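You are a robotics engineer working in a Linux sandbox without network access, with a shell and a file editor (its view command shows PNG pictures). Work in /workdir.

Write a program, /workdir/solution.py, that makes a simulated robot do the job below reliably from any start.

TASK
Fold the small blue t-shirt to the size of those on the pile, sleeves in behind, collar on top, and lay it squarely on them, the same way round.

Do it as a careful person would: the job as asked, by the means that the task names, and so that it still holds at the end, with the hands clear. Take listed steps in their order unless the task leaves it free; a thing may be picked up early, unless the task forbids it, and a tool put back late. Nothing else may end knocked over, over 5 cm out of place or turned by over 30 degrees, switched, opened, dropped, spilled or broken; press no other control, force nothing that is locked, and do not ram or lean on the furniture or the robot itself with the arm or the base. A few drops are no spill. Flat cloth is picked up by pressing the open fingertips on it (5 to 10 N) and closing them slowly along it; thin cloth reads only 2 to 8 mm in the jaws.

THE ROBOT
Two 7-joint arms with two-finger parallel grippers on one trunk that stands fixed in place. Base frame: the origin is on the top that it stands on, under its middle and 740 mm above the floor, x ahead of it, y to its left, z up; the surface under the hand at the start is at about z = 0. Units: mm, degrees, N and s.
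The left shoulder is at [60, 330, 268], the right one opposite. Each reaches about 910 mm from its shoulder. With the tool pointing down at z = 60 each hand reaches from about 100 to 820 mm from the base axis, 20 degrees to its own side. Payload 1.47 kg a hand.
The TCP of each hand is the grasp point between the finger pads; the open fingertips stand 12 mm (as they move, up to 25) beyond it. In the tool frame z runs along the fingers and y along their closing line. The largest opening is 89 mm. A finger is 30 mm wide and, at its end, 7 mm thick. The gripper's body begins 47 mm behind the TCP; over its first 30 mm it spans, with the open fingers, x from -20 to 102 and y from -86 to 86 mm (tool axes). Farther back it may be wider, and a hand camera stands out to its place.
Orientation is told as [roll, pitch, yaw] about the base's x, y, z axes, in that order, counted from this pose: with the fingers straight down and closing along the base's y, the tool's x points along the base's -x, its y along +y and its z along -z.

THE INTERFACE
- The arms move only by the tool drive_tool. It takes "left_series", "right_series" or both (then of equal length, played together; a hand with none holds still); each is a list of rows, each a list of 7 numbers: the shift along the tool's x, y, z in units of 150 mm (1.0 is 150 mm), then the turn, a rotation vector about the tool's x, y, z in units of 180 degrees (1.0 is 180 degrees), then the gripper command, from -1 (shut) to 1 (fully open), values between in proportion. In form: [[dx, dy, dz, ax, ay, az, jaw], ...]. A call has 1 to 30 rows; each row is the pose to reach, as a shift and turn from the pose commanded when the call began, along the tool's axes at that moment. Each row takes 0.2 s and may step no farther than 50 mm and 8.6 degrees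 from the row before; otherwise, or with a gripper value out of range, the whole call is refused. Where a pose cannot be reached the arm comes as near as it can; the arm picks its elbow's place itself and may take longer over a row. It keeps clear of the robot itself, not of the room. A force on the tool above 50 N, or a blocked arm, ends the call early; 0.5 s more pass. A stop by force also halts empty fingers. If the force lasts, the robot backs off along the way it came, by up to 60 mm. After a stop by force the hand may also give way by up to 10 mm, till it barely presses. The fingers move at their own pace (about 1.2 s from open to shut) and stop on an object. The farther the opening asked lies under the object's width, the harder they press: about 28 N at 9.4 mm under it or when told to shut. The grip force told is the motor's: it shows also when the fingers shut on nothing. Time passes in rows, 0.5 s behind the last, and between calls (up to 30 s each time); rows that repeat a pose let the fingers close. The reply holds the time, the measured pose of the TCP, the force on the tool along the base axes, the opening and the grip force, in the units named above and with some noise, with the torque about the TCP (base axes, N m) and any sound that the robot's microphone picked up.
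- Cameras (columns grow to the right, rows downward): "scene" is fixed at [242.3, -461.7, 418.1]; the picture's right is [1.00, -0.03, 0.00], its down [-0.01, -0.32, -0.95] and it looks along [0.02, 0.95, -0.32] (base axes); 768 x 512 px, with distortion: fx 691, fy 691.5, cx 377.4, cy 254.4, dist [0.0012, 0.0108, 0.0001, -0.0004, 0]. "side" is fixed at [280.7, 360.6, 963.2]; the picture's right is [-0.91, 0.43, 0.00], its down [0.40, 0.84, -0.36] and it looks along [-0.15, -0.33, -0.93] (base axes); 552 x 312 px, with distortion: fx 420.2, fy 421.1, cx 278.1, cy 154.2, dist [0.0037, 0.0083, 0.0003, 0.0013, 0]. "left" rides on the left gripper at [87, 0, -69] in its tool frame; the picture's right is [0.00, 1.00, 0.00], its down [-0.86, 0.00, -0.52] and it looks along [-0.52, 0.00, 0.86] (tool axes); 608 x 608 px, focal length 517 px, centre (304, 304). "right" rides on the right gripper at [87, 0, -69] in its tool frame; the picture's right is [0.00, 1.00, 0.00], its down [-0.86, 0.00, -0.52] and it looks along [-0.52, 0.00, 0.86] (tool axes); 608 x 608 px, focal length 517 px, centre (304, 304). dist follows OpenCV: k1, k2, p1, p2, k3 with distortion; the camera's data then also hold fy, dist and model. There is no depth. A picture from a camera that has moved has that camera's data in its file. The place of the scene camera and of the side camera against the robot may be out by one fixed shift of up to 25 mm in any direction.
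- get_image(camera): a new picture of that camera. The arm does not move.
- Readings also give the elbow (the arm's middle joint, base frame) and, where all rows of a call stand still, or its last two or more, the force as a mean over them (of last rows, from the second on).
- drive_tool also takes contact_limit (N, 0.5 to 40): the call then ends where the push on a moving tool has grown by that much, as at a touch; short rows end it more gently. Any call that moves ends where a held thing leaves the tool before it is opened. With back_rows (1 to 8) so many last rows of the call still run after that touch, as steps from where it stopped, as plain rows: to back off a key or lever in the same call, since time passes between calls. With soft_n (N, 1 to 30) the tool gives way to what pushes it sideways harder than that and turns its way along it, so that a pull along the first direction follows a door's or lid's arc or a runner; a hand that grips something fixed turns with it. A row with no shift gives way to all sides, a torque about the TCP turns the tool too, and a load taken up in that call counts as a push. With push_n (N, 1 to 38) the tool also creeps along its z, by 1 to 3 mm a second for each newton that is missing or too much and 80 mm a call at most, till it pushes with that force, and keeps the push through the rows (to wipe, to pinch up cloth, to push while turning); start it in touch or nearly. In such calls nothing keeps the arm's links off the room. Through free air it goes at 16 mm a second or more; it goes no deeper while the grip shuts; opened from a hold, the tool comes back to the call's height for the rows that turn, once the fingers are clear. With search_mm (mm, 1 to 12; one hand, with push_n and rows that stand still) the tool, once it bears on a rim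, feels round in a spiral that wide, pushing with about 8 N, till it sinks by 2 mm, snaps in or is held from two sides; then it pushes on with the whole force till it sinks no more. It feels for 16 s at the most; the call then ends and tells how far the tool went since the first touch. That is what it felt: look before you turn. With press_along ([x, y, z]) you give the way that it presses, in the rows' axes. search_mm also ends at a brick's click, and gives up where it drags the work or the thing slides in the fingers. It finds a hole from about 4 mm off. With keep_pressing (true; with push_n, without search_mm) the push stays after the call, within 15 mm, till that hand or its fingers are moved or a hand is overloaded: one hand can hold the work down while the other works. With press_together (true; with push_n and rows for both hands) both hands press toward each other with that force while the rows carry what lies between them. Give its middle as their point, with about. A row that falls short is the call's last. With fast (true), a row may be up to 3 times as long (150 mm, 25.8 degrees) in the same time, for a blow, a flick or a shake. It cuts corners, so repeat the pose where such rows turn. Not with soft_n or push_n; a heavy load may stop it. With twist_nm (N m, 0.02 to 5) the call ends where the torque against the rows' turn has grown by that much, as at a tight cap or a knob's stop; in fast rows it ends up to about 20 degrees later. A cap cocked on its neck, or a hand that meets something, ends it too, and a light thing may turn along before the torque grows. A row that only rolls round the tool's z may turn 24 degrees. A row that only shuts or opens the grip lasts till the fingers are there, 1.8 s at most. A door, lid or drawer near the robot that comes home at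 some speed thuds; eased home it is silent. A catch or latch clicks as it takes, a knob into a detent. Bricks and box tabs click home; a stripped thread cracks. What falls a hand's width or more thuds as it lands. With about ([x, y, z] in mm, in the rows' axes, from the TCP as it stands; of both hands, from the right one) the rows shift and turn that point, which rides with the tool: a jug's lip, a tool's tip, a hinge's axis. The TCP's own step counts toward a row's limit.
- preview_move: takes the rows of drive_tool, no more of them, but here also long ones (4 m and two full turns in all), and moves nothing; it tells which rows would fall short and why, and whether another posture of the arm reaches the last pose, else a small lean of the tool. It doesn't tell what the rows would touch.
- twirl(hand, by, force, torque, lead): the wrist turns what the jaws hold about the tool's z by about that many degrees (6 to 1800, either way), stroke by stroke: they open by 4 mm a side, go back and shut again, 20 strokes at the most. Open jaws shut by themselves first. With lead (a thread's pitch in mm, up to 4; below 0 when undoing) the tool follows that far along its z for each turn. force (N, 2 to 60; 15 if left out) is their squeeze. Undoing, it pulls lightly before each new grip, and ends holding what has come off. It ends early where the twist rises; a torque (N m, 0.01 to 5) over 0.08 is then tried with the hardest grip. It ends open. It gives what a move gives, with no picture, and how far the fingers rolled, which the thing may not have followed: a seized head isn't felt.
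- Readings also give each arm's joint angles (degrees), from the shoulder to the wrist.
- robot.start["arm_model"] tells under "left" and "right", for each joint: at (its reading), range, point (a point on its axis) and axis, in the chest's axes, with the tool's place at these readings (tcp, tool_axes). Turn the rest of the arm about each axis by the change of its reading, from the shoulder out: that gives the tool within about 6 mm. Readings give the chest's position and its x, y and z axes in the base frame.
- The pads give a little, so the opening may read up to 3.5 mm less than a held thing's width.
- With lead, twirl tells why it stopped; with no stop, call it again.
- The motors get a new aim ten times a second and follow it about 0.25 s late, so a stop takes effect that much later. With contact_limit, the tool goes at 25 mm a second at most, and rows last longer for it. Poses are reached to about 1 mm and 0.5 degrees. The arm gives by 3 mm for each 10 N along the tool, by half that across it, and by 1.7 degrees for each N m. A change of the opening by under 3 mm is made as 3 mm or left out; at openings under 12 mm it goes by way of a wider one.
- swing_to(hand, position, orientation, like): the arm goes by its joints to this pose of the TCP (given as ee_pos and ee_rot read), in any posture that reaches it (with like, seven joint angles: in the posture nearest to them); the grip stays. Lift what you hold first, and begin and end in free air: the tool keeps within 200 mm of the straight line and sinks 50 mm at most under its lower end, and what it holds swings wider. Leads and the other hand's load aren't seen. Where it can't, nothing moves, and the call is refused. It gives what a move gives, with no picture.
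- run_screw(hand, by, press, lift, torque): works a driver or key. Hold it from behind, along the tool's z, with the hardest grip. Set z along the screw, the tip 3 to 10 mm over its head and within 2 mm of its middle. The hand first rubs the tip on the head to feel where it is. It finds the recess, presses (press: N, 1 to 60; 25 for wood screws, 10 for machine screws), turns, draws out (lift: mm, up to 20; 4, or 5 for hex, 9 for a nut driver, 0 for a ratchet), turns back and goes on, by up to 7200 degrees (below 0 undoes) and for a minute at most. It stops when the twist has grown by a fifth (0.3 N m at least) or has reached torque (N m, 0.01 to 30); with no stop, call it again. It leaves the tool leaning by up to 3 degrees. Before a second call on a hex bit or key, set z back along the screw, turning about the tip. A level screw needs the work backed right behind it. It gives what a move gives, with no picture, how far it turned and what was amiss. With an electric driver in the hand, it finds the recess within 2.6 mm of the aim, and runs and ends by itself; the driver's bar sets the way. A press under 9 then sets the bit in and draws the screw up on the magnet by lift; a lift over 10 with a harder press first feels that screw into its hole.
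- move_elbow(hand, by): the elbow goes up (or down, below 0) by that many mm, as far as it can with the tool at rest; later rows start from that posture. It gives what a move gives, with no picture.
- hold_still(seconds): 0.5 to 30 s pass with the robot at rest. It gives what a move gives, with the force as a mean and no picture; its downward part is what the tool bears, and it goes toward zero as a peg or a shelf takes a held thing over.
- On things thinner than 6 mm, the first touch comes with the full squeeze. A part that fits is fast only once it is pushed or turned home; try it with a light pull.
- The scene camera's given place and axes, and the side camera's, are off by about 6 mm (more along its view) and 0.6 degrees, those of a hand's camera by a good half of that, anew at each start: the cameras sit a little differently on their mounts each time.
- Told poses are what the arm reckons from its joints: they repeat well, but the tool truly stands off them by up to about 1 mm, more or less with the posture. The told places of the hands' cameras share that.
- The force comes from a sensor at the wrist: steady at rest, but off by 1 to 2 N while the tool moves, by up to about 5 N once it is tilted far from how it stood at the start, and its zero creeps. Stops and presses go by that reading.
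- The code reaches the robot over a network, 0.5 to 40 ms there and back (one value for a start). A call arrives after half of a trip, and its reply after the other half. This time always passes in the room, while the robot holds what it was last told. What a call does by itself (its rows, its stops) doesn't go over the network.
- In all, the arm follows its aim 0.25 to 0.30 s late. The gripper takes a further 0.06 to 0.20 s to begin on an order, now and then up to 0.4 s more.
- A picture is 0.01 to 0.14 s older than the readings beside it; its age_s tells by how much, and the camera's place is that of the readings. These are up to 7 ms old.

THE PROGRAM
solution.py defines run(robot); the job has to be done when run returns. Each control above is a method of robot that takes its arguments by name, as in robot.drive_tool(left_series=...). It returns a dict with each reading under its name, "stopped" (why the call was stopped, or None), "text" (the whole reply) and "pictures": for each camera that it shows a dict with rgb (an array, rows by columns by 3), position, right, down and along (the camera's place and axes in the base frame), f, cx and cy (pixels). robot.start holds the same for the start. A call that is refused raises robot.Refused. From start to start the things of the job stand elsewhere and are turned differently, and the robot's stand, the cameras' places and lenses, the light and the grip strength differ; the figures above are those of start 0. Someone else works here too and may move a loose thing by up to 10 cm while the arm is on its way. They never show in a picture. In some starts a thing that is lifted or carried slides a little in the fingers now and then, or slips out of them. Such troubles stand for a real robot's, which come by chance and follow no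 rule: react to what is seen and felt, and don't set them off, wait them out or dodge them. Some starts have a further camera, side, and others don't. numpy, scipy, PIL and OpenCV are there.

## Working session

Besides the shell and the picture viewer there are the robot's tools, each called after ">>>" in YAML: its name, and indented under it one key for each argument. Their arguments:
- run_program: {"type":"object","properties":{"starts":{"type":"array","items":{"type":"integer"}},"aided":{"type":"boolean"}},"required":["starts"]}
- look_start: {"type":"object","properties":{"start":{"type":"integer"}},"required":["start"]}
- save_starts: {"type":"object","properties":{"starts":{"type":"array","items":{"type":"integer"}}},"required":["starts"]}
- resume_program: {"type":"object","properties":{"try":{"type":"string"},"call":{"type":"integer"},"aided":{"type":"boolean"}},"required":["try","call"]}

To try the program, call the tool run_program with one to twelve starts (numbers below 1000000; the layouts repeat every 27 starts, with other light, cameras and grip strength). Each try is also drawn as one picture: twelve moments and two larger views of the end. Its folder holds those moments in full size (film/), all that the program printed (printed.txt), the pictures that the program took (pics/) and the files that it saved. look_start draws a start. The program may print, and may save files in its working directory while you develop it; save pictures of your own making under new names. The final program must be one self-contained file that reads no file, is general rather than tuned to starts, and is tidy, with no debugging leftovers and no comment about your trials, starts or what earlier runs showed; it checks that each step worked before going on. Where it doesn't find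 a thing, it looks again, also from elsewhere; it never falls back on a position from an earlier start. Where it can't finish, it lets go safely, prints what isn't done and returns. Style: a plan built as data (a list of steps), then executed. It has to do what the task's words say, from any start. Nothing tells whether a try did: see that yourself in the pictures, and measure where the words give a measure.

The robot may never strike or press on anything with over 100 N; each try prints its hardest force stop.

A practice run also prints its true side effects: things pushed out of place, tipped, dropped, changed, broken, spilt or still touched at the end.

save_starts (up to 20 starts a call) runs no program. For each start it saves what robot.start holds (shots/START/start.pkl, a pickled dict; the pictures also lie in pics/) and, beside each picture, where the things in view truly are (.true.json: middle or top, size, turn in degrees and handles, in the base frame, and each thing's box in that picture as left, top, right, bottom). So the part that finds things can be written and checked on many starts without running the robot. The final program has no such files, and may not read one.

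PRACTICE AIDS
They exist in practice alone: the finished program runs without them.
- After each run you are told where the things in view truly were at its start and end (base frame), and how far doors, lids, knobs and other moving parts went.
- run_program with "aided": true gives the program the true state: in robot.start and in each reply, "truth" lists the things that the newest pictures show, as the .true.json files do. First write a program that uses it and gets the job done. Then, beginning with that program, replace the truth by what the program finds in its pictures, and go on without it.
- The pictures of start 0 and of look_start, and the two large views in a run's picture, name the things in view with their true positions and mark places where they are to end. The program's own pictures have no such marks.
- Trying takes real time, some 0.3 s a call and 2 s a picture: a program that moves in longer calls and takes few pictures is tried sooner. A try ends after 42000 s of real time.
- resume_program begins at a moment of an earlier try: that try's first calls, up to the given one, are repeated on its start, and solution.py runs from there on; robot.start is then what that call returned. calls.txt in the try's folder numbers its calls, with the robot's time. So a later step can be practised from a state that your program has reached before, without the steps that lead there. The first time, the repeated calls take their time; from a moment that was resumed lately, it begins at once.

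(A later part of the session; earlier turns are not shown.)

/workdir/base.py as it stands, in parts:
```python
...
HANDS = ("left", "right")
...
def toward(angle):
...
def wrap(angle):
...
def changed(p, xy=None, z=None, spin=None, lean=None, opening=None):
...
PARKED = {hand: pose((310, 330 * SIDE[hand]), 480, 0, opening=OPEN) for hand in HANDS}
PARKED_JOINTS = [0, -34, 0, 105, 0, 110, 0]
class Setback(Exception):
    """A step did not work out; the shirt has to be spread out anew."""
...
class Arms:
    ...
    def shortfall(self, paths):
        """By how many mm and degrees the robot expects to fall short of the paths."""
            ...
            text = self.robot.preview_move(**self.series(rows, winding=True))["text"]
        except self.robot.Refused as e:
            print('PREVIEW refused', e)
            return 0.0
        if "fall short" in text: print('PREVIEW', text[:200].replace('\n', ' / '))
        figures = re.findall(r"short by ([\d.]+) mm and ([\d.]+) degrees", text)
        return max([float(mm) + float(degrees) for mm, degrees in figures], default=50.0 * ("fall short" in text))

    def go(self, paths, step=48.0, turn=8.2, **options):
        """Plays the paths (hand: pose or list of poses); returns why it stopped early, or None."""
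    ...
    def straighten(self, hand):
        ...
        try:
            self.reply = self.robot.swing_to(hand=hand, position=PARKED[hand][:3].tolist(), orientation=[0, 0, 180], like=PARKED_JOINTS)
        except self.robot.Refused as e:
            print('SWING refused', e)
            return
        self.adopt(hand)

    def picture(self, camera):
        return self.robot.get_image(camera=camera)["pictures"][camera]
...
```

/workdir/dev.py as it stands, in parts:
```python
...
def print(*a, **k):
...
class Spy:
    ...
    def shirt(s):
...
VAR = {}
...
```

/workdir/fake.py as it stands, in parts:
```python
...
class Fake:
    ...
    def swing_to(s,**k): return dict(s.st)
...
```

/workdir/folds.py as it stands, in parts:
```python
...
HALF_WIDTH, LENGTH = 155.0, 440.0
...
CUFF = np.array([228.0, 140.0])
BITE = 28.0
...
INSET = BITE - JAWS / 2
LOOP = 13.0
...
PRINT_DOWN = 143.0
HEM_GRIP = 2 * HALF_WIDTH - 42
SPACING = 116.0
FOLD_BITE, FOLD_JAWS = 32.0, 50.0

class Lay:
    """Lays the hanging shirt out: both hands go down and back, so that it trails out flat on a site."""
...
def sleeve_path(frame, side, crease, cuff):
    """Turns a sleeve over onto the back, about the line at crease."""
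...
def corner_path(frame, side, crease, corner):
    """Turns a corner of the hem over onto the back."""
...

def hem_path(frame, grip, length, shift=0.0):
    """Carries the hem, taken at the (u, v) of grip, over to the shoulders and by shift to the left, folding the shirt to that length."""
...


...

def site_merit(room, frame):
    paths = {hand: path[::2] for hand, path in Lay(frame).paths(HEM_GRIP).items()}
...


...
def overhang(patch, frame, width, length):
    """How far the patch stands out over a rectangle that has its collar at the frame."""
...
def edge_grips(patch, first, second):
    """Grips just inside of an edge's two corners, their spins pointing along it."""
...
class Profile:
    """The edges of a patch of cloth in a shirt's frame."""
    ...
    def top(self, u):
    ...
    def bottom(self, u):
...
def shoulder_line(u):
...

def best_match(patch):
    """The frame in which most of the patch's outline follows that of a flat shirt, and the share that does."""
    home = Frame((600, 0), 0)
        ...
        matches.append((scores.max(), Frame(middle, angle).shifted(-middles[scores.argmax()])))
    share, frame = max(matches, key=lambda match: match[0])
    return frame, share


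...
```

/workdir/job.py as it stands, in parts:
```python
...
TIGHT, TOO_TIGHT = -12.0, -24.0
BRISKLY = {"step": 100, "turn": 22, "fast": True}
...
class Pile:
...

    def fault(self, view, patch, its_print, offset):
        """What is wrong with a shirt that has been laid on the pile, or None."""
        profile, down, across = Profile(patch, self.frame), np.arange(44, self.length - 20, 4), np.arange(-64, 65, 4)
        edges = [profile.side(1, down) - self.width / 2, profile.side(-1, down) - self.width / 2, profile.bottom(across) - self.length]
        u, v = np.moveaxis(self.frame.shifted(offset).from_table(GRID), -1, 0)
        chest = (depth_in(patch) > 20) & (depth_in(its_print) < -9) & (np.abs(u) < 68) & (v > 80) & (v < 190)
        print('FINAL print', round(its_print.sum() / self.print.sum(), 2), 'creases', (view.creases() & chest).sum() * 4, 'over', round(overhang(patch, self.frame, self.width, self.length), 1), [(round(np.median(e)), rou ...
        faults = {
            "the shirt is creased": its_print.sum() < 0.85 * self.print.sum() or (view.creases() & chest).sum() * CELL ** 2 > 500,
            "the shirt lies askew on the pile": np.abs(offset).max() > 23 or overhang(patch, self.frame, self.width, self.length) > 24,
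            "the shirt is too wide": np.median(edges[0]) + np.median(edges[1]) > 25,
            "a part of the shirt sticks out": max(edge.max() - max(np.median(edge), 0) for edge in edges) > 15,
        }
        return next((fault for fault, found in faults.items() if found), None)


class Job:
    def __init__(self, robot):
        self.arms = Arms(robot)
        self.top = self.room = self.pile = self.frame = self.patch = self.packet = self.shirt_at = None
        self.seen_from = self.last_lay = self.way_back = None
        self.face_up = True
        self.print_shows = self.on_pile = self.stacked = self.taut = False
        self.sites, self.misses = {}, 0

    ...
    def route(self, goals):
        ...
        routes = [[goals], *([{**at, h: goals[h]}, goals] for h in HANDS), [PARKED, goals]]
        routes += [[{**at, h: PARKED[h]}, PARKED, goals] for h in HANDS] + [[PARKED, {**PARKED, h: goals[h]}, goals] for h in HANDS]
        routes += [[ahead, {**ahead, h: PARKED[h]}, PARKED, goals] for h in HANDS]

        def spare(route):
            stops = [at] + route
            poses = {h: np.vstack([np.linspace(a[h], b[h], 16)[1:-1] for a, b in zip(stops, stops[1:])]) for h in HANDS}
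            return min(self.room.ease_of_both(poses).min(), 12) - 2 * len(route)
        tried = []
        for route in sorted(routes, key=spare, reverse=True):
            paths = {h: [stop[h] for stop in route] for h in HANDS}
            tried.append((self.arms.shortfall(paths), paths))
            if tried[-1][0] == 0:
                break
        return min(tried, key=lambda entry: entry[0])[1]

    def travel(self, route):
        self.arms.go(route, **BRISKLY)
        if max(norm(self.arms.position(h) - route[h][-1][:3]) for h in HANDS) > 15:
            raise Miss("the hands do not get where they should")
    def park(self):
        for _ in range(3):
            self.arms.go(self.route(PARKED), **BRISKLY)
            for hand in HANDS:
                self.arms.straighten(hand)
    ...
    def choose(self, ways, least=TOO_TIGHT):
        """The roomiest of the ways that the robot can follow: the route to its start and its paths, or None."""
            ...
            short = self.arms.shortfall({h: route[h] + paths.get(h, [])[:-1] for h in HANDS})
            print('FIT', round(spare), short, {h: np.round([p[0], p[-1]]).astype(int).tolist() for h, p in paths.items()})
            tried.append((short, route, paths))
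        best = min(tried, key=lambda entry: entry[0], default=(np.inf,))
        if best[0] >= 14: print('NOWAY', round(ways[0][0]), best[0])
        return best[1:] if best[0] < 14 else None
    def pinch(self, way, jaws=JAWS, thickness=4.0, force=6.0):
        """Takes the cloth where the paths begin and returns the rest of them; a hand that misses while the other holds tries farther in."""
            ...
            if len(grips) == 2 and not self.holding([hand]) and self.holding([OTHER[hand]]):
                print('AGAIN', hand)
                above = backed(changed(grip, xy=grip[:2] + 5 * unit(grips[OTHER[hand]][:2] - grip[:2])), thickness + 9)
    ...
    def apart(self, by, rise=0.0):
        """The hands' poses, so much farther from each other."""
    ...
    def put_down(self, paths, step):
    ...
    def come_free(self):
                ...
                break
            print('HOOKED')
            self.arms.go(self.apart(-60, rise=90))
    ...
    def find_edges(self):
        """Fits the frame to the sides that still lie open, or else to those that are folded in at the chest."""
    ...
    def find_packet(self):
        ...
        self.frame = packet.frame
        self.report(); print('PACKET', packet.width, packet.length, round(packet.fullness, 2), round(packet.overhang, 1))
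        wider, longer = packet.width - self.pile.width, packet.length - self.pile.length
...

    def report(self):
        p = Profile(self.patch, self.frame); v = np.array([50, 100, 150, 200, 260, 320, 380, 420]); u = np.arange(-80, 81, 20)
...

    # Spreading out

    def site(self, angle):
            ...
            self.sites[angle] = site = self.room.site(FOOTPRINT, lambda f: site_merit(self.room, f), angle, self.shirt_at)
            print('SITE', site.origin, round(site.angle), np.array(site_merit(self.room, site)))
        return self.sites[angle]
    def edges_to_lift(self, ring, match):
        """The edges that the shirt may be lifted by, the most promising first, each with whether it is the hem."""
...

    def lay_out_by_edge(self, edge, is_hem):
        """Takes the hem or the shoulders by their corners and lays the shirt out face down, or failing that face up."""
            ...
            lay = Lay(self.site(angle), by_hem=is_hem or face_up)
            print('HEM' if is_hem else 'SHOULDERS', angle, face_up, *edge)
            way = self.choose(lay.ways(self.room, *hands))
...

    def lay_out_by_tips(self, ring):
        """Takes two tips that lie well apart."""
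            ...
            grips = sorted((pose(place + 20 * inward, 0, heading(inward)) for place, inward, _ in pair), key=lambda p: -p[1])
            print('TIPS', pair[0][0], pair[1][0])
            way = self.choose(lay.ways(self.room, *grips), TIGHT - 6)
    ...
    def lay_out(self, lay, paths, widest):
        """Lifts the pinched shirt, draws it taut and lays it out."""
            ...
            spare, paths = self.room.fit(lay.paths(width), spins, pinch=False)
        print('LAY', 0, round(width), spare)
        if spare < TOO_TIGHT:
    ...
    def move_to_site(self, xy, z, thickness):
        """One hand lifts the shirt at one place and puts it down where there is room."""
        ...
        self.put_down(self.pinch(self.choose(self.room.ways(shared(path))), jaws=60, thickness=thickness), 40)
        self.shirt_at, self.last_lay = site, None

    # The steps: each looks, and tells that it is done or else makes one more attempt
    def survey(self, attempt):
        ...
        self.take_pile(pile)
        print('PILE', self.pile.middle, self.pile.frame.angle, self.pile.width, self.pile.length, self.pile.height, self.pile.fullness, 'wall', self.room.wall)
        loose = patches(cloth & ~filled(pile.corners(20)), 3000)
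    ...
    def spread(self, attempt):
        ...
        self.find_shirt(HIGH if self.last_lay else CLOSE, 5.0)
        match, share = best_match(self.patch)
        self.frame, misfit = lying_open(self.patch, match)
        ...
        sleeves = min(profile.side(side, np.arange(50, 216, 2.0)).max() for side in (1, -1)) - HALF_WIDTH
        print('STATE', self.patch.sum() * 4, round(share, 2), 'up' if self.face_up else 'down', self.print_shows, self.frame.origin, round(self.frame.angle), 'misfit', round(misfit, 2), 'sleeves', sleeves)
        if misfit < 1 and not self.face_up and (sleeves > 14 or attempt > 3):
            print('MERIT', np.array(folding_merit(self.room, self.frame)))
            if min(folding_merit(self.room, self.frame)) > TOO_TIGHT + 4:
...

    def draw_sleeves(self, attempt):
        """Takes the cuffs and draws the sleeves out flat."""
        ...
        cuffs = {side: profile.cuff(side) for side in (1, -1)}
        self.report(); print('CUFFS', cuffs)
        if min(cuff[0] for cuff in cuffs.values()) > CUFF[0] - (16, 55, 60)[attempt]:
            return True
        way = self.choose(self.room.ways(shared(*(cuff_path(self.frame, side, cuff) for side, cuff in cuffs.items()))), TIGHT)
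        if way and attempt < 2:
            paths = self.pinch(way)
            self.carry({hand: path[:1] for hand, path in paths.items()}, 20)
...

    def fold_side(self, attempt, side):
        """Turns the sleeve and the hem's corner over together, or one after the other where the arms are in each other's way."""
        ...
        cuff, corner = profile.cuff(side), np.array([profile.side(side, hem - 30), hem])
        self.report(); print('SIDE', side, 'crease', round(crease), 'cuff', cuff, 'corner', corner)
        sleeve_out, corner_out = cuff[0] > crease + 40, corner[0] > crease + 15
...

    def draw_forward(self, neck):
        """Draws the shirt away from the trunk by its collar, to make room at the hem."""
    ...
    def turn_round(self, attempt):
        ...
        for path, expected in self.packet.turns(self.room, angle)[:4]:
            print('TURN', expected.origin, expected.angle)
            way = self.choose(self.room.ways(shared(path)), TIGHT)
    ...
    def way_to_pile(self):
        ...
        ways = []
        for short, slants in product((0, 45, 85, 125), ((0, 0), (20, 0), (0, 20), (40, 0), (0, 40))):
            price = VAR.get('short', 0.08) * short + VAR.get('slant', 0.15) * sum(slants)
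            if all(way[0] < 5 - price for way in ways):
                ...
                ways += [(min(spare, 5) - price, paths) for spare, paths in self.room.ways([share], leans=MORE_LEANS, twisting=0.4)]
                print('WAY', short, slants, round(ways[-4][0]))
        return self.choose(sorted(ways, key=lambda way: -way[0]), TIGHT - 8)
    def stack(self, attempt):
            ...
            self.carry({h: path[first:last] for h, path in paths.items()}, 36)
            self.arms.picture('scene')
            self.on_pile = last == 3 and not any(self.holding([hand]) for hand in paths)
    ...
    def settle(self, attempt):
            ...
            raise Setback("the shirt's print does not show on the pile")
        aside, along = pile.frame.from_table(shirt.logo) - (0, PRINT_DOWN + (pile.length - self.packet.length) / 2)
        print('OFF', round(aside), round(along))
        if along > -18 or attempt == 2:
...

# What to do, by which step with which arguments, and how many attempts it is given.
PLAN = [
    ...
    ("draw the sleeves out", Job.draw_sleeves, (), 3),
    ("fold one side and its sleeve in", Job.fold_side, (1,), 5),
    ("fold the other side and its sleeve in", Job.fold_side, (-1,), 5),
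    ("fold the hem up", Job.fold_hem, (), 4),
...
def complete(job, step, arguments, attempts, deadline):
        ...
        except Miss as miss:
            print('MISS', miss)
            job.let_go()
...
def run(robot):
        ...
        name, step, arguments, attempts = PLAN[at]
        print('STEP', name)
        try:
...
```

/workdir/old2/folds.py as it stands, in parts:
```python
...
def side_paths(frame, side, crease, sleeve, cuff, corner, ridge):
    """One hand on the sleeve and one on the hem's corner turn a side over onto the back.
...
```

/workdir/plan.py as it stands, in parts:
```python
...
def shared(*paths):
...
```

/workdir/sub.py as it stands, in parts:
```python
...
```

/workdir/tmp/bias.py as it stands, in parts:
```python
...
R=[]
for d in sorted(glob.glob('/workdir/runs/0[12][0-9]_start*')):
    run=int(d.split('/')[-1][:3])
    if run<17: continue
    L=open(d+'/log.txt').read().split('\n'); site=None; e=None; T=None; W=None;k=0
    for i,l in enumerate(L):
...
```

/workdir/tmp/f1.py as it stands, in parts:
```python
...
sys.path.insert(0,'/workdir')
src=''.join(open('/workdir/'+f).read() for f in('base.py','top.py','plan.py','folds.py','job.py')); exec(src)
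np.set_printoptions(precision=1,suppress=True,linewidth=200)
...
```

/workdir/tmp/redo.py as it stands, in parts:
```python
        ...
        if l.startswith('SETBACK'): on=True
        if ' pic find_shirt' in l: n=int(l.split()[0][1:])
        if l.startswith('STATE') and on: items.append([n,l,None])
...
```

View /workdir/tmp/s.png

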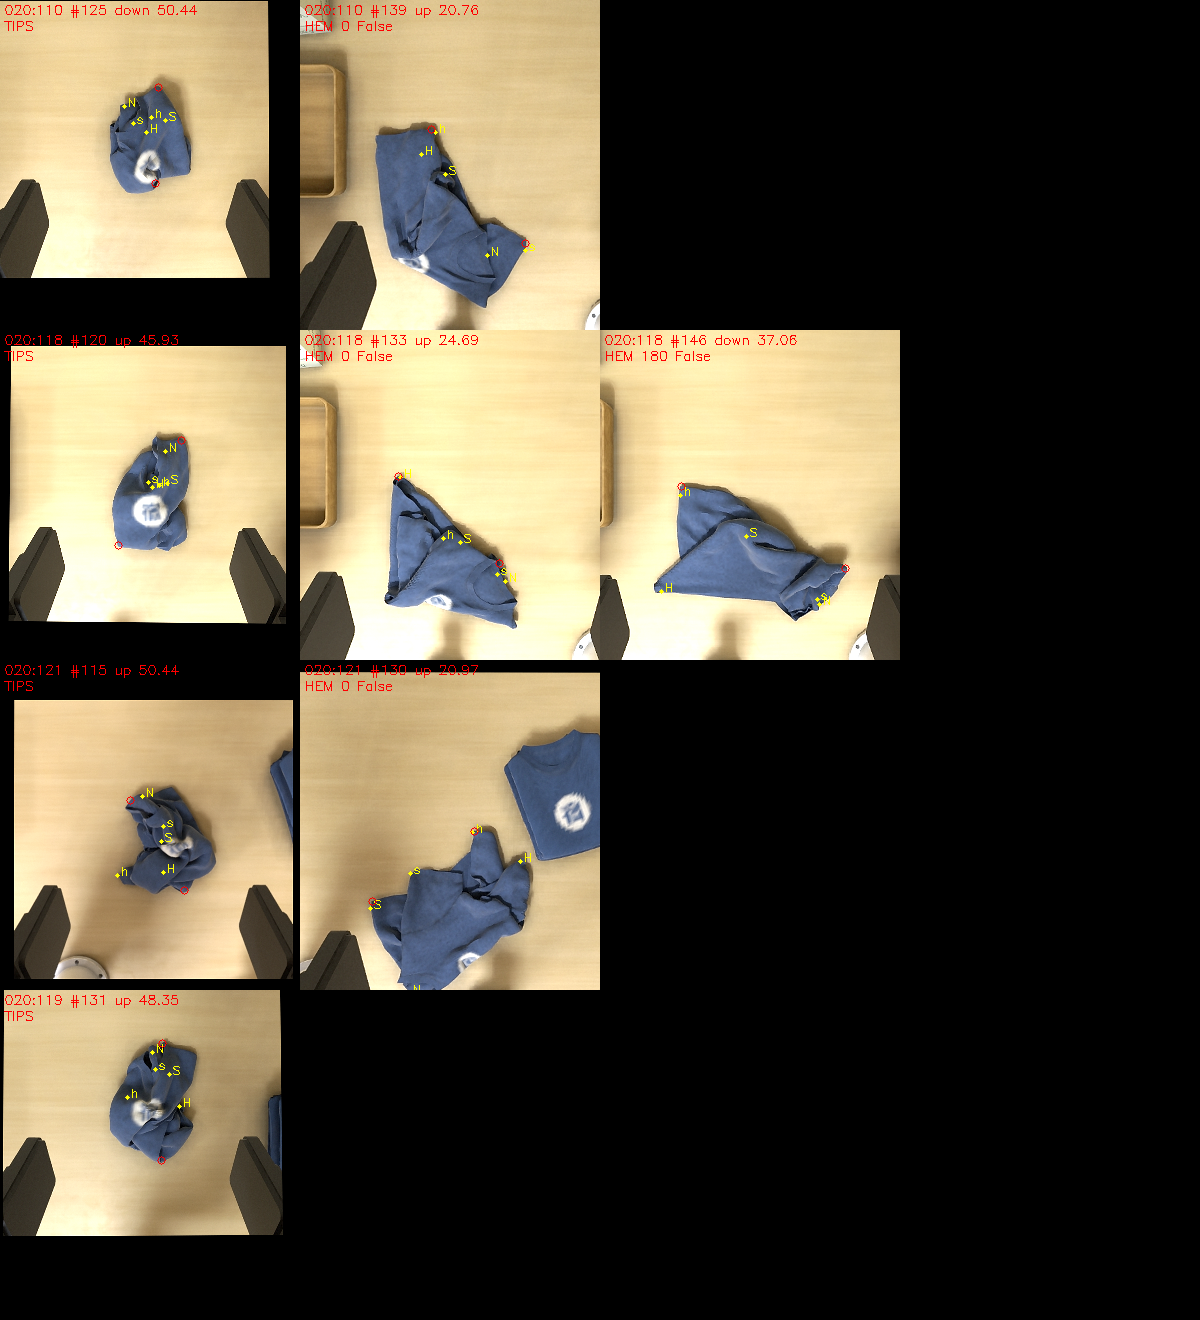

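```bash
cd /workdir && cat > tmp/slv.py <<'EOF'
import sys; sys.path.insert(0,'/workdir')
from stg import *
ims=[]
for d in sorted(glob.glob('/workdir/runs/0[12][0-9]_start*')):
    run=int(d.split('/')[-1][:3])
    if run<16: continue
    L=open(d+'/log.txt').read().split('\n'); n=None
    S=[]
    for i,l in enumerate(L):
        if ' pic find_shirt' in l: n=int(l.split()[0][1:])
        if l.startswith('STATE') and 'sleeves' in l:
            w=l.split(); S.append((n,float(w[w.index('misfit')+1]),float(w[-1]),w[3],l))
    for k,(n,mis,sl,face,l) in enumerate(S):
        if mis<1.3 and sl<=26 and face=='down':
            print(d.split('/')[-1],k,n,mis,sl,'->',[(x[1],x[2]) for x in S[k+1:k+3]])
            m=re.search(r'\[([^\]]*)\] (-?\d+)',l); o=np.array(m.group(1).split(),float); a=float(m.group(2))
            P=pickle.load(open(glob.glob(d+f'/v_{n:03d}_*')[0],'rb')); im=crop(P,o-toward(a)*110,(140,260),0.75,6,a)
            cv2.putText(im,f"{d.split('/')[-1]} #{n} {sl}",(4,14),0,0.45,(255,0,0),1); ims.append(im)
while len(ims)%5: ims.append(ims[0]*0)
cv2.imwrite('/workdir/tmp/s.png',np.vstack([np.hstack(ims[i:i+5]) for i in range(0,len(ims),5)])[...,::-1])
EOF
rm -f tmp/s.png; python3 tmp/slv.py
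```

```text
016_start11 2 32 0.46 -2.0 -> [(1.16, 28.0), (0.58, 56.0)]
016_start18 3 46 0.6 22.0 -> []
016_start5 2 32 0.88 18.0 -> []
017_start19 3 45 1.24 20.0 -> [(0.59, 24.0)]
017_start19 4 55 0.59 24.0 -> []
017_start8 4 54 1.0 26.0 -> [(0.84, 88.0)]
018_start66 2 35 0.44 -2.0 -> [(0.68, 24.0)]
018_start66 3 46 0.68 24.0 -> []
018_start78 2 34 0.88 -10.0 -> [(1.64, -16.0), (0.44, 22.0)]
018_start78 4 57 0.44 22.0 -> []
019_start103 3 52 0.76 6.0 -> [(0.44, 18.0)]
019_start103 4 66 0.44 18.0 -> []
019_start89 2 37 0.84 26.0 -> []
020_start112 4 61 0.85 6.0 -> [(1.08, 24.0), (0.84, 12.0)]
020_start112 5 85 1.08 24.0 -> [(0.84, 12.0), (0.97, 10.0)]
020_start112 6 98 0.84 12.0 -> [(0.97, 10.0), (0.92, 18.0)]
020_start112 7 111 0.97 10.0 -> [(0.92, 18.0)]
020_start112 8 124 0.92 18.0 -> []
020_start119 2 37 0.93 26.0 -> [(48.35, -72.0)]
020_start121 2 36 0.44 16.0 -> [(50.44, -76.0), (20.97, -62.0)]
020_start123 2 41 0.44 18.0 -> [(1.19, 82.0), (0.46, 46.0)]
020_start131 7 104 1.26 0.0 -> [(3.2, 66.0)]
```

View /workdir/tmp/s.png

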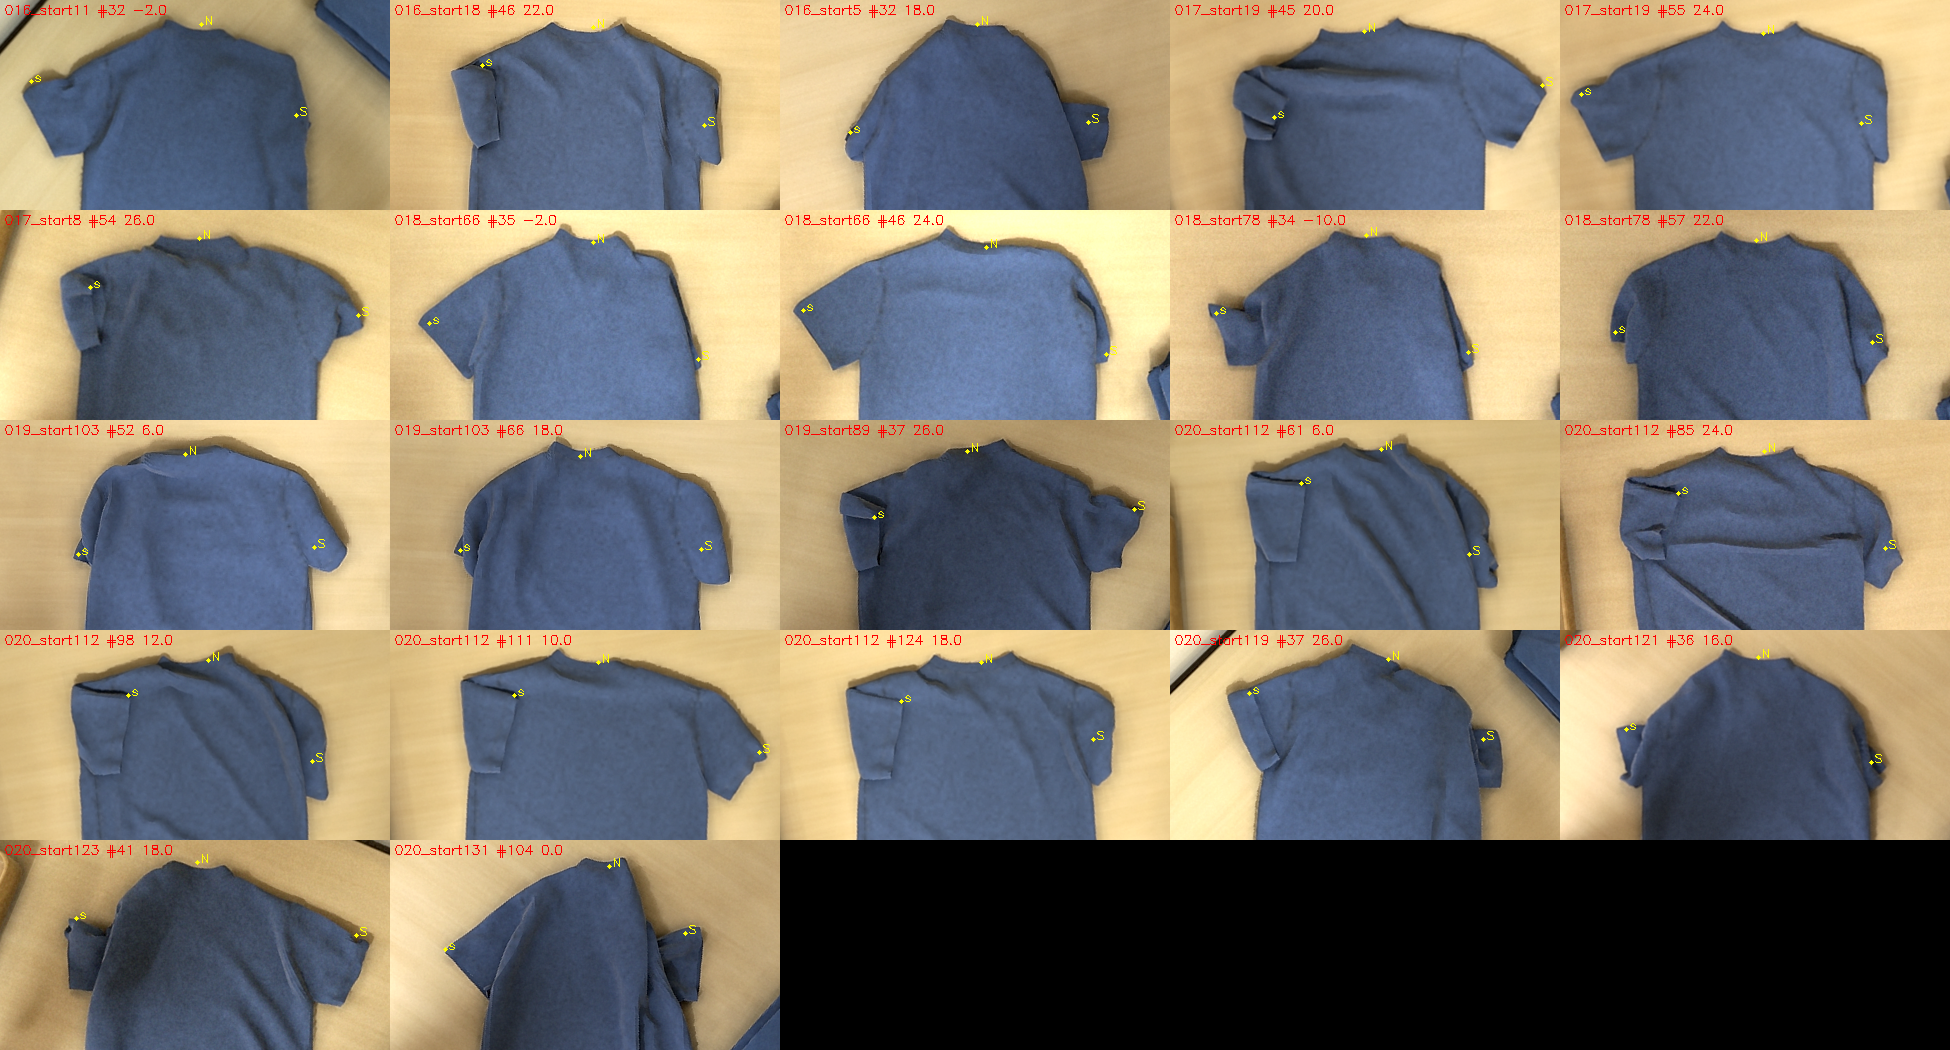

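```bash
cd /workdir && cat > tmp/neck.py <<'EOF'
exec(open('/workdir/tmp/rm.py').read())
A=[]
for d in sorted(glob.glob('/workdir/runs/0[12][0-9]_start*')):
    run=int(d.split('/')[-1][:3])
    if run<18: continue
    L=open(d+'/log.txt').read().split('\n'); T=None; step=''; R={}; pile=None
    for i,l in enumerate(L):
        if l.startswith('SETBACK') and 'fin' in R: break
        if l.startswith('STEP'): step=l
        if l.startswith('PILE'): m=list(map(float,re.findall(r'-?[\d.]+',l))); pile=Frame(m[:2],m[2])
        if l.startswith('      T'): T=np.array([x.split() for x in re.findall(r'\[([^\]]*)\]',l)[:5]],float)
        if l.startswith('FRAME'):
            g=re.findall(r'\[([^\]]*)\]',l); f=Frame(np.array(g[0].split(),float),float(l.split(']')[1].split()[0])); Ls,Rs=(np.array(x.split(),float) for x in g[1:3])
            u=f.from_table(T[4,:2])[0]; mid=(Ls[1:3].mean()-Rs[1:3].mean())/2
            if 'one side' in step: R.setdefault('flat',u); R['c1']=Ls[1:3].mean()-u
            if 'other side' in step: R['L']=Ls[1:3].mean()-u; R['R']=Rs[1:3].mean()+u; R['sides']=u-mid
            if 'hem up' in step: R['hem']=u-mid
            if 'lay the' in step: R['turned']=u-mid; R['ang']=wrap(f.angle-pile.angle-180)
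        if re.search(r'pic (settle|check_pile) [lr]',l) and 'fin' not in R: R['fin']=-pile.from_table(T[4,:2])[0]
    if 'fin' in R and 'turned' in R:
        r=[R[k] for k in('flat','c1','L','R','sides','hem','turned','fin','ang')]; A.append(r); print(d.split('/')[-1].ljust(13),np.round(r).astype(int))
print('flat c1 L R sides hem turned fin ang'); A=np.array(A); print(A.mean(0),A.std(0)); print(np.round(np.corrcoef(A.T)[7],2)*100)
EOF
python3 tmp/neck.py
```

```text
018_start56   [-15 101 104  82 -11 -17 -17   5 155]
018_start57   [  -5   84   91   77   -7  -10  -10  -13 -157]
018_start60   [   6   69   78   92    7   -4   -4    3 -174]
018_start62   [   6   65   61   97   18    8    8   17 -138]
018_start66   [-15  96 102  68 -17 -18 -18 -10 163]
018_start71   [  -2   85   96   78   -9  -21  -21  -15 -166]
018_start73   [  0  86  97  80  -8 -13 -13   5 174]
018_start75   [ -9 103 101  93  -4 -10 -10  -3 158]
018_start78   [  5  84  86  80  -3   0   0  19 170]
019_start102  [-1 85 82 93  6 10 12  5  3]
019_start103  [ 5 81 85 86  0  1 -7 -6 -3]
019_start105  [ -1  96 101  99  -1  -5 -12 -13   5]
019_start83   [  7  66  81  90   4  -1   0  -7 -13]
019_start84   [ -4  97 102  78 -12 -13 -10  -4  -6]
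019_start89   [ 7 77 86 90  2  1  9  8 -3]
019_start91   [ -7 104 122  68 -27 -29 -19 -27  -1]
019_start98   [ -1  90  93  92   0  -3   0 -14  -1]
019_start99   [  4  90  97  71 -13  -9   6 -24  -1]
020_start110  [  3  85  84  83  -1   2  -2 -32   0]
020_start112  [-12 106 106  68 -19 -14  -6   6  -5]
020_start113  [  8  78  72  96  12  11  10 -12  -6]
020_start117  [ -4  90  99  85  -7  -3   1 -17  -6]
020_start118  [-7 92 91 79 -6  1  6 -7  1]
020_start119  [-18  99 102  59 -21 -10 -10 -29 -25]
020_start121  [ -1 105 103  99  -2  -7  -6  11  -6]
020_start128  [ -1  81  91  80  -6 -14  -1 -26  27]
020_start133  [ -8 108 123  72 -26 -27 -16 -20   8]
flat c1 L R sides hem turned fin ang
[-2.3 89.  93.9 82.8 -5.6 -7.2 -4.8 -7.5  5.6] [ 7.1 11.8 13.3 10.5 10.6 10.1  9.3 13.9 93.7]
[ 23. -22. -35.  45.  45.  34.  24. 100.  16.]
```

```bash
cd /workdir && cat > tmp/neck2.py <<'EOF'
exec(open('/workdir/tmp/rm.py').read())
S=[]
if os.path.exists('/workdir/tmp/necks.pkl'): S=pickle.load(open('/workdir/tmp/necks.pkl','rb'))
else:
  for d in sorted(glob.glob('/workdir/runs/0[12][0-9]_start*')):
    run=int(d.split('/')[-1][:3])
    if run<17: continue
    L=open(d+'/log.txt').read().split('\n'); T=None; n=None; fr=None; seen=set()
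    for i,l in enumerate(L):
        if ' pic find_shirt' in l: n=int(l.split()[0][1:])
        if l.startswith('      T'): T=np.array([x.split() for x in re.findall(r'\[([^\]]*)\]',l)[:5]],float)
        if l.startswith('FRAME'): fr=l
        if l.startswith('SIDE') and n not in seen:
            seen.add(n); g=re.findall(r'\[([^\]]*)\]',fr); f=Frame(np.array(g[0].split(),float),float(fr.split(']')[1].split()[0]))
            v=View(pickle.load(open(glob.glob(d+f'/v_{n:03d}_*')[0],'rb')),5.); ps=patches(v.cloth,9000)
            if not ps: continue
            p=Profile(ps[0],f); u=np.arange(-130,131,2.)
            S.append((d.split('/')[-1],n,l.split()[1],p.top(u),f.from_table(T[4,:2])))
  pickle.dump(S,open('/workdir/tmp/necks.pkl','wb'))
U=np.arange(-130,131,2.)
def neck(top,span,deg):
    u=np.arange(-span,span+1,2.); best=[]
    for du in range(-30,31,2):
        r=np.interp(u+du,U,top)-shoulder_line(u); best.append((np.abs(r-np.polyval(np.polyfit(u,r,deg),u)).mean(),du))
    return min(best)
for span in (52,60,70):
  for deg in (1,2):
    E=np.array([(neck(s[3],span,deg)[1],s[4][0],neck(s[3],span,deg)[0]) for s in S]); e=E[:,0]-E[:,1]
    print(span,deg,len(E),'true sd',E[:,1].std().round(1),'err',e.mean().round(1),e.std().round(1),np.percentile(np.abs(e),[50,75,90,97]),'fit',np.percentile(E[:,2],[50,90]), 'sd when good fit',e[E[:,2]<2.5].std().round(1),(E[:,2]<2.5).mean().round(2))
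EOF
python3 tmp/neck2.py
```

```text
52 1 141 true sd 7.1 err 2.3 7.9 [ 4.7  9.  14.2 15.2] fit [1.6 2.9] sd when good fit 7.2 0.87
52 2 141 true sd 7.1 err 3.3 7.1 [ 4.9  9.2 14.1 15.5] fit [1.4 1.7] sd when good fit 7.1 1.0
60 1 141 true sd 7.1 err 3.7 6.6 [ 4.2  7.7 14.4 17.1] fit [2.  3.2] sd when good fit 4.9 0.65
60 2 141 true sd 7.1 err 2.6 6.3 [ 4.5  7.2 12.7 14.7] fit [1.5 2.6] sd when good fit 5.5 0.88
70 1 141 true sd 7.1 err 2.8 6.8 [ 4.4  7.7 13.6 17.1] fit [2.1 4. ] sd when good fit 4.6 0.6
70 2 141 true sd 7.1 err 2.1 5.7 [ 3.8  6.4  9.7 14.6] fit [1.7 2.8] sd when good fit 5.4 0.79
```

```bash
cd /workdir && mkdir -p old9 && cp base.py top.py plan.py folds.py job.py dev.py old9/ && cat > tmp/e30.py <<'EOF'
import sys; sys.path.insert(0,'/workdir')
from sub import *
import os; os.chdir('/workdir')
# --- base
sub('base.py','''        except self.robot.Refused as e:
            print('PREVIEW refused', e)
            return 0.0
        if "fall short" in text: print('PREVIEW', text[:200].replace('\\n', ' / '))
''','''        except self.robot.Refused:
            print('PREVIEW refused')  #D
            return 0.0
        if "fall short" in text: print('PREVIEW', text[:200].replace('\\n', ' / '))  #D
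''')
sub('base.py','''        try:
            self.reply = self.robot.swing_to(hand=hand, position=PARKED[hand][:3].tolist(), orientation=[0, 0, 180], like=PARKED_JOINTS)
        except self.robot.Refused as e:
            print('SWING refused', e)
            return
''','''        try:
            self.reply = self.robot.swing_to(hand=hand, position=PARKED[hand][:3].tolist(), orientation=[0, 0, 180],
                                             like=PARKED_JOINTS)
        except self.robot.Refused:
            print('SWING refused')  #D
            return
''')
# --- folds
sub('folds.py','''SPACING = 116.0
''','''SPACING, HEM_SPACING, HEM_SLANT = 116.0, 104.0, 8.0
''')
cut('folds.py','def hem_path(','def site_merit(','''def side_paths(frame, side, crease, cuff, corner):
    """The paths for a side's sleeve and for its corner; the later ones take hold farther in, where there may be more room."""
    return ([sleeve_path(frame, side, crease, cuff - (inset, 0)) for inset in (0, 28)],
            [corner_path(frame, side, crease, corner - inset) for inset in ((0, 0), (0, 25), (24, 0))])


def hem_paths(frame, grips, length, shift=0.0):
    """Carries the hem, taken at two (u, v), over to the shoulders and by shift to the left, folding the shirt to that length.

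    The hands stand close together, so they do not cross, and they lean apart."""
    paths, end = [], 2 * length - LENGTH + BITE + LOOP
    for (u, hem), inward in zip(grips, (-1, 1)):
        arm = (hem - BITE - end) / 2
        crease = end + arm
        course = [(u, hem - INSET, 0), (u, crease + 0.8 * arm, 0.35 * arm), (u + shift / 2, crease + 0.2 * arm, 0.75 * arm),
                  (u + shift, crease - 0.4 * arm, 0.65 * arm), (u + shift, end, 24)]
        paths.append([changed(p, lean=inward * HEM_SLANT * frame.axes[0]) for p in frame.path(course, 90)])
    return dict(zip(HANDS, sorted(paths, key=lambda path: -path[0][1])))


def hem_merit(room, frame):
    paths = hem_paths(frame, [(HEM_SPACING / 2, LENGTH), (-HEM_SPACING / 2, LENGTH)], 212)
    return room.fit({hand: [path[0], path[2], path[5]] for hand, path in paths.items()})[0] - 5


def folding_merit(room, frame):
    """The room that the arms have for the three folds in this frame."""
    merits = [hem_merit(room, frame)]
    for side in (1, -1):
        paths = sleeve_path(frame, side, 92, CUFF)[::4], corner_path(frame, side, 92, (HALF_WIDTH, LENGTH))[::4]
        together = room.best_fit(*paths)[0]
        merits.append(together if together > 0 else max(together, min(min(room.best_fit(path)[0] for path in paths) - 15, 0)))
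    return merits


def side_merit(room, frame, side):
    """The room for turning that side over if need be by one hand, first the corner and then the sleeve."""
    parts = side_paths(frame, side, 92, CUFF, np.array([HALF_WIDTH, LENGTH]))
    return min(max(room.best_fit(path)[0] - 4 * rank for rank, path in enumerate(paths)) for paths in parts)


''')
sub('folds.py','''def best_match(patch):
    """The frame in which most of the patch's outline follows that of a flat shirt, and the share that does."""''','''def best_match(patch, expected=None):
    """The frame in which most of the patch's outline follows that of a flat shirt, and the share that does.

    Where two fit about equally well, the one whose collar points the expected way is taken."""''')
sub('folds.py','''    share, frame = max(matches, key=lambda match: match[0])
''','''    share, frame = max(matches, key=lambda m: m[0] + 0.07 * (expected is not None and abs(wrap(m[1].angle - expected)) < 25))
''')
# --- job
sub('job.py','''        profile, down, across''','''        profile, down, across''')
cut('job.py','    def fault(self','class Job:','''    def fault(self, view, patch, its_print, offset):
        """What is wrong with a shirt that has been laid on the pile with its print that far out of place, or None."""
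        profile, down, across = Profile(patch, self.frame), np.arange(44, self.length - 20, 4), np.arange(-64, 65, 4)
        edges = [profile.side(side, down) - self.width / 2 for side in (1, -1)] + [profile.bottom(across) - self.length]
        bulges = [edge - np.maximum(ndimage.grey_opening(edge, 23, mode="nearest"), 0) for edge in edges]
        u, v = np.moveaxis(self.frame.from_table(GRID) - offset - (0, PRINT_DOWN), -1, 0)
        chest = (depth_in(patch) > 20) & (depth_in(its_print) < -9) & (np.abs(u) < 68) & (v > -63) & (v < 47)
        creases = (view.creases() & chest).sum() * CELL ** 2
        print('FINAL print', round(its_print.sum() / self.print.sum(), 2), 'creases', creases, 'over', round(overhang(patch, self.frame, self.width, self.length), 1), [(round(np.median(e)), round(e.max())) for e in edges], 'bulges', [round(b.max()) for b in bulges])  #D
        faults = {
            "the shirt is creased": its_print.sum() < 0.8 * self.print.sum() or creases > 560,
            "the shirt lies askew": np.abs(offset - (0, -10)).max() > 29 or overhang(patch, self.frame, self.width, self.length) > 27,
            "the shirt is too wide": np.median(edges[0]) + np.median(edges[1]) > 28,
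            "a part of the shirt sticks out": max(bulge.max() for bulge in bulges) > 15,
        }
        return next((fault for fault, found in faults.items() if found), None)


''')
sub('job.py','''        self.seen_from = self.last_lay = self.way_back = None
''','''        self.seen_from = self.last_lay = self.expected = self.way_back = self.sides = None
''')
sub('job.py','''        def spare(route):
            stops = [at] + route
            poses = {h: np.vstack([np.linspace(a[h], b[h], 16)[1:-1] for a, b in zip(stops, stops[1:])]) for h in HANDS}
            return min(self.room.ease_of_both(poses).min(), 12) - 2 * len(route)
        tried = []
        for route in sorted(routes, key=spare, reverse=True):
            paths = {h: [stop[h] for stop in route] for h in HANDS}
            tried.append((self.arms.shortfall(paths), paths))
            if tried[-1][0] == 0:
                break
        return min(tried, key=lambda entry: entry[0])[1]

    def travel(self, route):
        self.arms.go(route, **BRISKLY)
''','''        routes = [{h: [stop[h] for stop in route] for h in HANDS} for route in routes]
        tried = []
        for route in sorted(routes, key=lambda route: 2 * len(route["left"]) - min(self.spare(route), 12)):
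            tried.append((self.arms.shortfall(route), route))
            if tried[-1][0] == 0:
                break
        return min(tried, key=lambda entry: entry[0])[1]

    def spare(self, route):
        """The least room that the arms have on a route."""
        stops = {h: [self.arms.at[h]] + route[h] for h in HANDS}
        poses = {h: np.vstack([np.linspace(a, b, 16)[1:-1] for a, b in zip(way, way[1:])]) for h, way in stops.items()}
        return self.room.ease_of_both(poses).min()

    def follow(self, route):
        """Goes briskly where there is room, and gently where it is tight."""
        if self.spare(route) <= 0: print('GENTLY', round(self.spare(route)))  #D
        self.arms.go(route, **(BRISKLY if self.spare(route) > 0 else {"step": 36}))

    def travel(self, route):
        self.follow(route)
''')
sub('job.py','''PARKED, goals] for h in HANDS]

        routes = [{h''','''PARKED, goals] for h in HANDS]
        routes = [{h''')
sub('job.py','''            self.arms.go(self.route(PARKED), **BRISKLY)
''','''            self.follow(self.route(PARKED))
''')
for s in ("print('FIT'","if best[0] >= 14: print('NOWAY'","print('AGAIN'","print('HOOKED'","self.report(); print('PACKET'","print('SITE'","print('HEM' if","print('TIPS'","print('LAY'","print('PILE'","print('STATE'","self.report(); print('CUFFS'","self.report(); print('SIDE'","print('TURN'","print('WAY'","print('OFF'","print('MISS'","print('STEP'","self.arms.picture('scene')"):
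    t=open('job.py').read().split('\n'); k=0
    for i,l in enumerate(t):
        if l.strip().startswith(s): t[i]=l+'  #D'; k+=1
    assert k,s; open('job.py','w').write('\n'.join(t))
cut('job.py','    def report(self):','    # Spreading out','')
open('dev.py','a').write('''
def _report(self):
    p = Profile(self.patch, self.frame); v = np.array([50, 100, 150, 200, 260, 320, 380, 420]); u = np.arange(-80, 81, 20)
    print('FRAME', self.frame.origin, round(self.frame.angle, 1), 'L', p.side(1, v), 'R', p.side(-1, v), 'top', p.top(u), 'bottom', p.bottom(u))
Job.report = _report
''')
cut('job.py','    def lay_out_by_edge(','    def lay_out_by_tips(','''    def lay_out_by_edge(self, edge, is_hem, face_up):
        """Takes the hem or the shoulders by their corners and lays the shirt out with that face showing."""
        grips = edge_grips(self.patch, *edge)
        wearers = grips[::-1] if self.face_up == is_hem else grips
        for angle, hands in [(0, wearers[::-1] if is_hem else wearers)] if face_up else [(0, wearers), (180, wearers[::-1])]:
            if hands[0][1] - hands[1][1] < -120:
                continue
            lay = Lay(self.site(angle), by_hem=is_hem or face_up)
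            print('HEM' if is_hem else 'SHOULDERS', angle, face_up, *edge)  #D
            way = self.choose(lay.ways(self.room, *hands))
            if way:
                self.lay_out(lay, self.pinch(way), 2 * HALF_WIDTH + (10 if is_hem else 60))
                self.face_up, self.expected = face_up, lay.frame.angle + (0 if is_hem else 180)
                return True
        return False

''')
sub('job.py','''                self.face_up = True
                return True
''','''                self.face_up, self.expected = True, None
                return True
''')
sub('job.py','''        self.shirt_at, self.last_lay = site, None
''','''        self.shirt_at, self.last_lay, self.expected = site, None, None
''')
sub('job.py','best_match(self.patch)','best_match(self.patch, self.expected)')
cut('job.py',"            print('MERIT'",'    def draw_sleeves','''            merits = {side: side_merit(self.room, self.frame, side) for side in (1, -1)}
            print('MERIT', round(hem_merit(self.room, self.frame)), merits, np.array(folding_merit(self.room, self.frame)))  #D
            if min(merits.values()) > -6 and hem_merit(self.room, self.frame) > TOO_TIGHT + 4:
                self.sides, self.last_lay = sorted(merits, key=lambda side: min(merits[side], 15)), None
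                return True
        ring = outline(self.patch)
        stuck = self.misses >= 3 or (attempt % 6 == 5 and misfit > 2)
        edges = [] if stuck else self.edges_to_lift(ring, match if share > 0.42 else None)
        if not (any(self.lay_out_by_edge(*edge, face_up) for face_up in (False, True) for edge in edges) or self.lay_out_by_tips(ring)):
            self.move_to_site(self.shirt_at, 0, 35)
        return False

''')
sub('job.py','''        if min(cuff[0] for cuff in cuffs.values()) > CUFF[0] - (16, 55, 60)[attempt]:
''','''        if attempt == 2 or min(cuff[0] for cuff in cuffs.values()) > CUFF[0] - (55 if attempt else 16):
''')
sub('job.py','''        if way and attempt < 2:
''','''        if way:
''')
cut('job.py','    def fold_side(','    def draw_forward(','''    def fold_side(self, attempt, rank):
        """Turns the sleeve and the hem's corner over together, or one after the other where the arms are in each other's way.

        The side with less room goes first, and is folded in farther since the other one presses it outward."""
        profile, side, crease = self.find_edges(), self.sides[rank], self.pile.width / 2 + (-6, 2)[rank]
        hem = profile.bottom(side * (profile.side(side, 370) - 25))
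        cuff, corner = profile.cuff(side), np.array([profile.side(side, hem - 30), hem])
        self.report(); print('SIDE', side, 'crease', round(crease), 'cuff', cuff, 'corner', corner)  #D
        sleeve_out, corner_out = cuff[0] > self.pile.width / 2 + 39, corner[0] > self.pile.width / 2 + 15
        if not sleeve_out and not corner_out:
            off = profile.side(side, np.arange(70, 231, 10)) - self.pile.width / 2
            if np.abs(off).max() > 27 or profile.bottom(0) < LENGTH - 60:
                raise Setback("the side is not folded straight")
            return True
        sleeves, corners = side_paths(self.frame, side, crease, cuff, corner)
        if not corner_out:
            sleeves = side_paths(self.frame, side, crease - 14, cuff, corner)[0]
        choices = [(pair, TIGHT) for pair in product(sleeves, corners[:2]) if sleeve_out and corner_out]
        choices += [([path], least) for least in (0, TIGHT, TOO_TIGHT) for path in (corners if corner_out else sleeves)]
        way = next(filter(None, (self.choose(self.room.ways(shared(*paths)), least) for paths, least in choices)), None)
        self.shirt_at = self.frame.to_table((0, 230))
        self.put_down(self.pinch(way), 30)
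        return False

    def fold_hem(self, attempt):
        """Both hands take the hem up to the shoulders."""
        profile = self.find_edges()
        if profile.bottom(0) < 0.75 * LENGTH:
            self.find_packet()
            return True
        left, right = (profile.side(side, profile.bottom(0) - 30) for side in (1, -1))
        middle, half = (left - right) / 2, max(left + right - 54, HEM_SPACING) / 2
        self.report()  #D
        grips = [(u, profile.bottom(u)) for u in (middle + half, middle - half)]
        paths = hem_paths(self.frame, grips, self.pile.length - 6, profile.middle() - middle)
        way = self.choose(self.room.ways([paths], leans=MORE_LEANS), TIGHT / 2 if attempt else 0)
        if way is None:
            self.draw_forward(profile.top(0))
        else:
            self.shirt_at = self.frame.to_table((0, 112))
            self.put_down(self.pinch(way, thickness=10, force=8), 36)
        return False

''')
sub('job.py','product((0, 45, 85, 125),','product((0, 20, 45, 85, 125),')
sub('job.py',"VAR.get('short', 0.08) * short + VAR.get('slant', 0.15) * sum(slants)","0.1 * short + 0.15 * sum(slants)")
cut('job.py','        aside, along = pile.frame','# What to do','''        offset = pile.frame.from_table(shirt.logo) - (0, PRINT_DOWN + (pile.length - self.packet.length) / 2)
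        print('OFF', offset)  #D
        if offset[1] > -37 or attempt == 2:
            fault = pile.fault(view, patch, shirt.print, offset)
            if fault:
                raise Setback(fault)
            self.park()
            return True
        grip, z = (pile.length + self.packet.length) / 2 + offset[1] - 3, pile.height + 12
        pull = max(0.9 * (-offset[1] - 35), 8)
        path = pile.frame.path([(0, grip, z), (0, grip + 6, z + 12), (0, grip + pull, z + 14)], 90)
        way = self.choose(self.room.ways(shared(path), leans=MORE_LEANS, twisting=0.4))
        self.put_down(self.pinch(way, jaws=FOLD_JAWS, thickness=20, force=8), 24)
        return False


''')
sub('job.py','Job.fold_side, (1,)','Job.fold_side, (0,)'); sub('job.py','Job.fold_side, (-1,)','Job.fold_side, (1,)')
EOF
python3 tmp/e30.py && sed -n '/^# What to do/,$p' job.py
```

```text
# What to do, by which step with which arguments, and how many attempts it is given.
PLAN = [
    ("find the shirt and the pile", Job.survey, (), 3),
    ("keep the pile clear", Job.clear_pile, (), 4),
    ("spread the shirt out face down", Job.spread, (), 14),
    ("draw the sleeves out", Job.draw_sleeves, (), 3),
    ("fold one side and its sleeve in", Job.fold_side, (0,), 5),
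    ("fold the other side and its sleeve in", Job.fold_side, (1,), 5),
    ("fold the hem up", Job.fold_hem, (), 4),
    ("turn the folded shirt round", Job.turn_round, (), 4),
    ("lay the shirt on the pile", Job.stack, (), 4),
    ("draw it into place", Job.settle, (), 3),
]
BEGIN_AGAIN, SPREADING = 1, 2


def complete(job, step, arguments, attempts, deadline):
    for attempt in range(attempts):
        if job.arms.reply["time_s"] > deadline:
            break
        try:
            if step(job, attempt, *arguments):
                return
        except Miss as miss:
            print('MISS', miss)  #D
            job.let_go()
    raise Setback("it does not work out")


def run(robot):
    job, at, setbacks = Job(robot), 0, 0
    while at < len(PLAN):
        name, step, arguments, attempts = PLAN[at]
        print('STEP', name)  #D
        try:
            complete(job, step, arguments, attempts, VAR.get('limit', TIME_LIMIT) if at <= SPREADING else np.inf)
            at += 1
        except Exception as trouble:
            print('SETBACK', f"Could not {name}: {trouble}."); print(traceback.format_exc() if not isinstance(trouble, Setback) else '')
            setbacks += 1
            try:
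                job.let_go()
            except (Setback, robot.Refused) as more:
                print(f"The hands could not be parked: {more}.")
            if at == 0 or setbacks > VAR.get('setbacks', 2) or job.arms.reply["time_s"] > VAR.get('limit', TIME_LIMIT):
                print("Not done: " + "; ".join(entry[0] for entry in PLAN[at:]) + ".")
                return
            at = BEGIN_AGAIN
```

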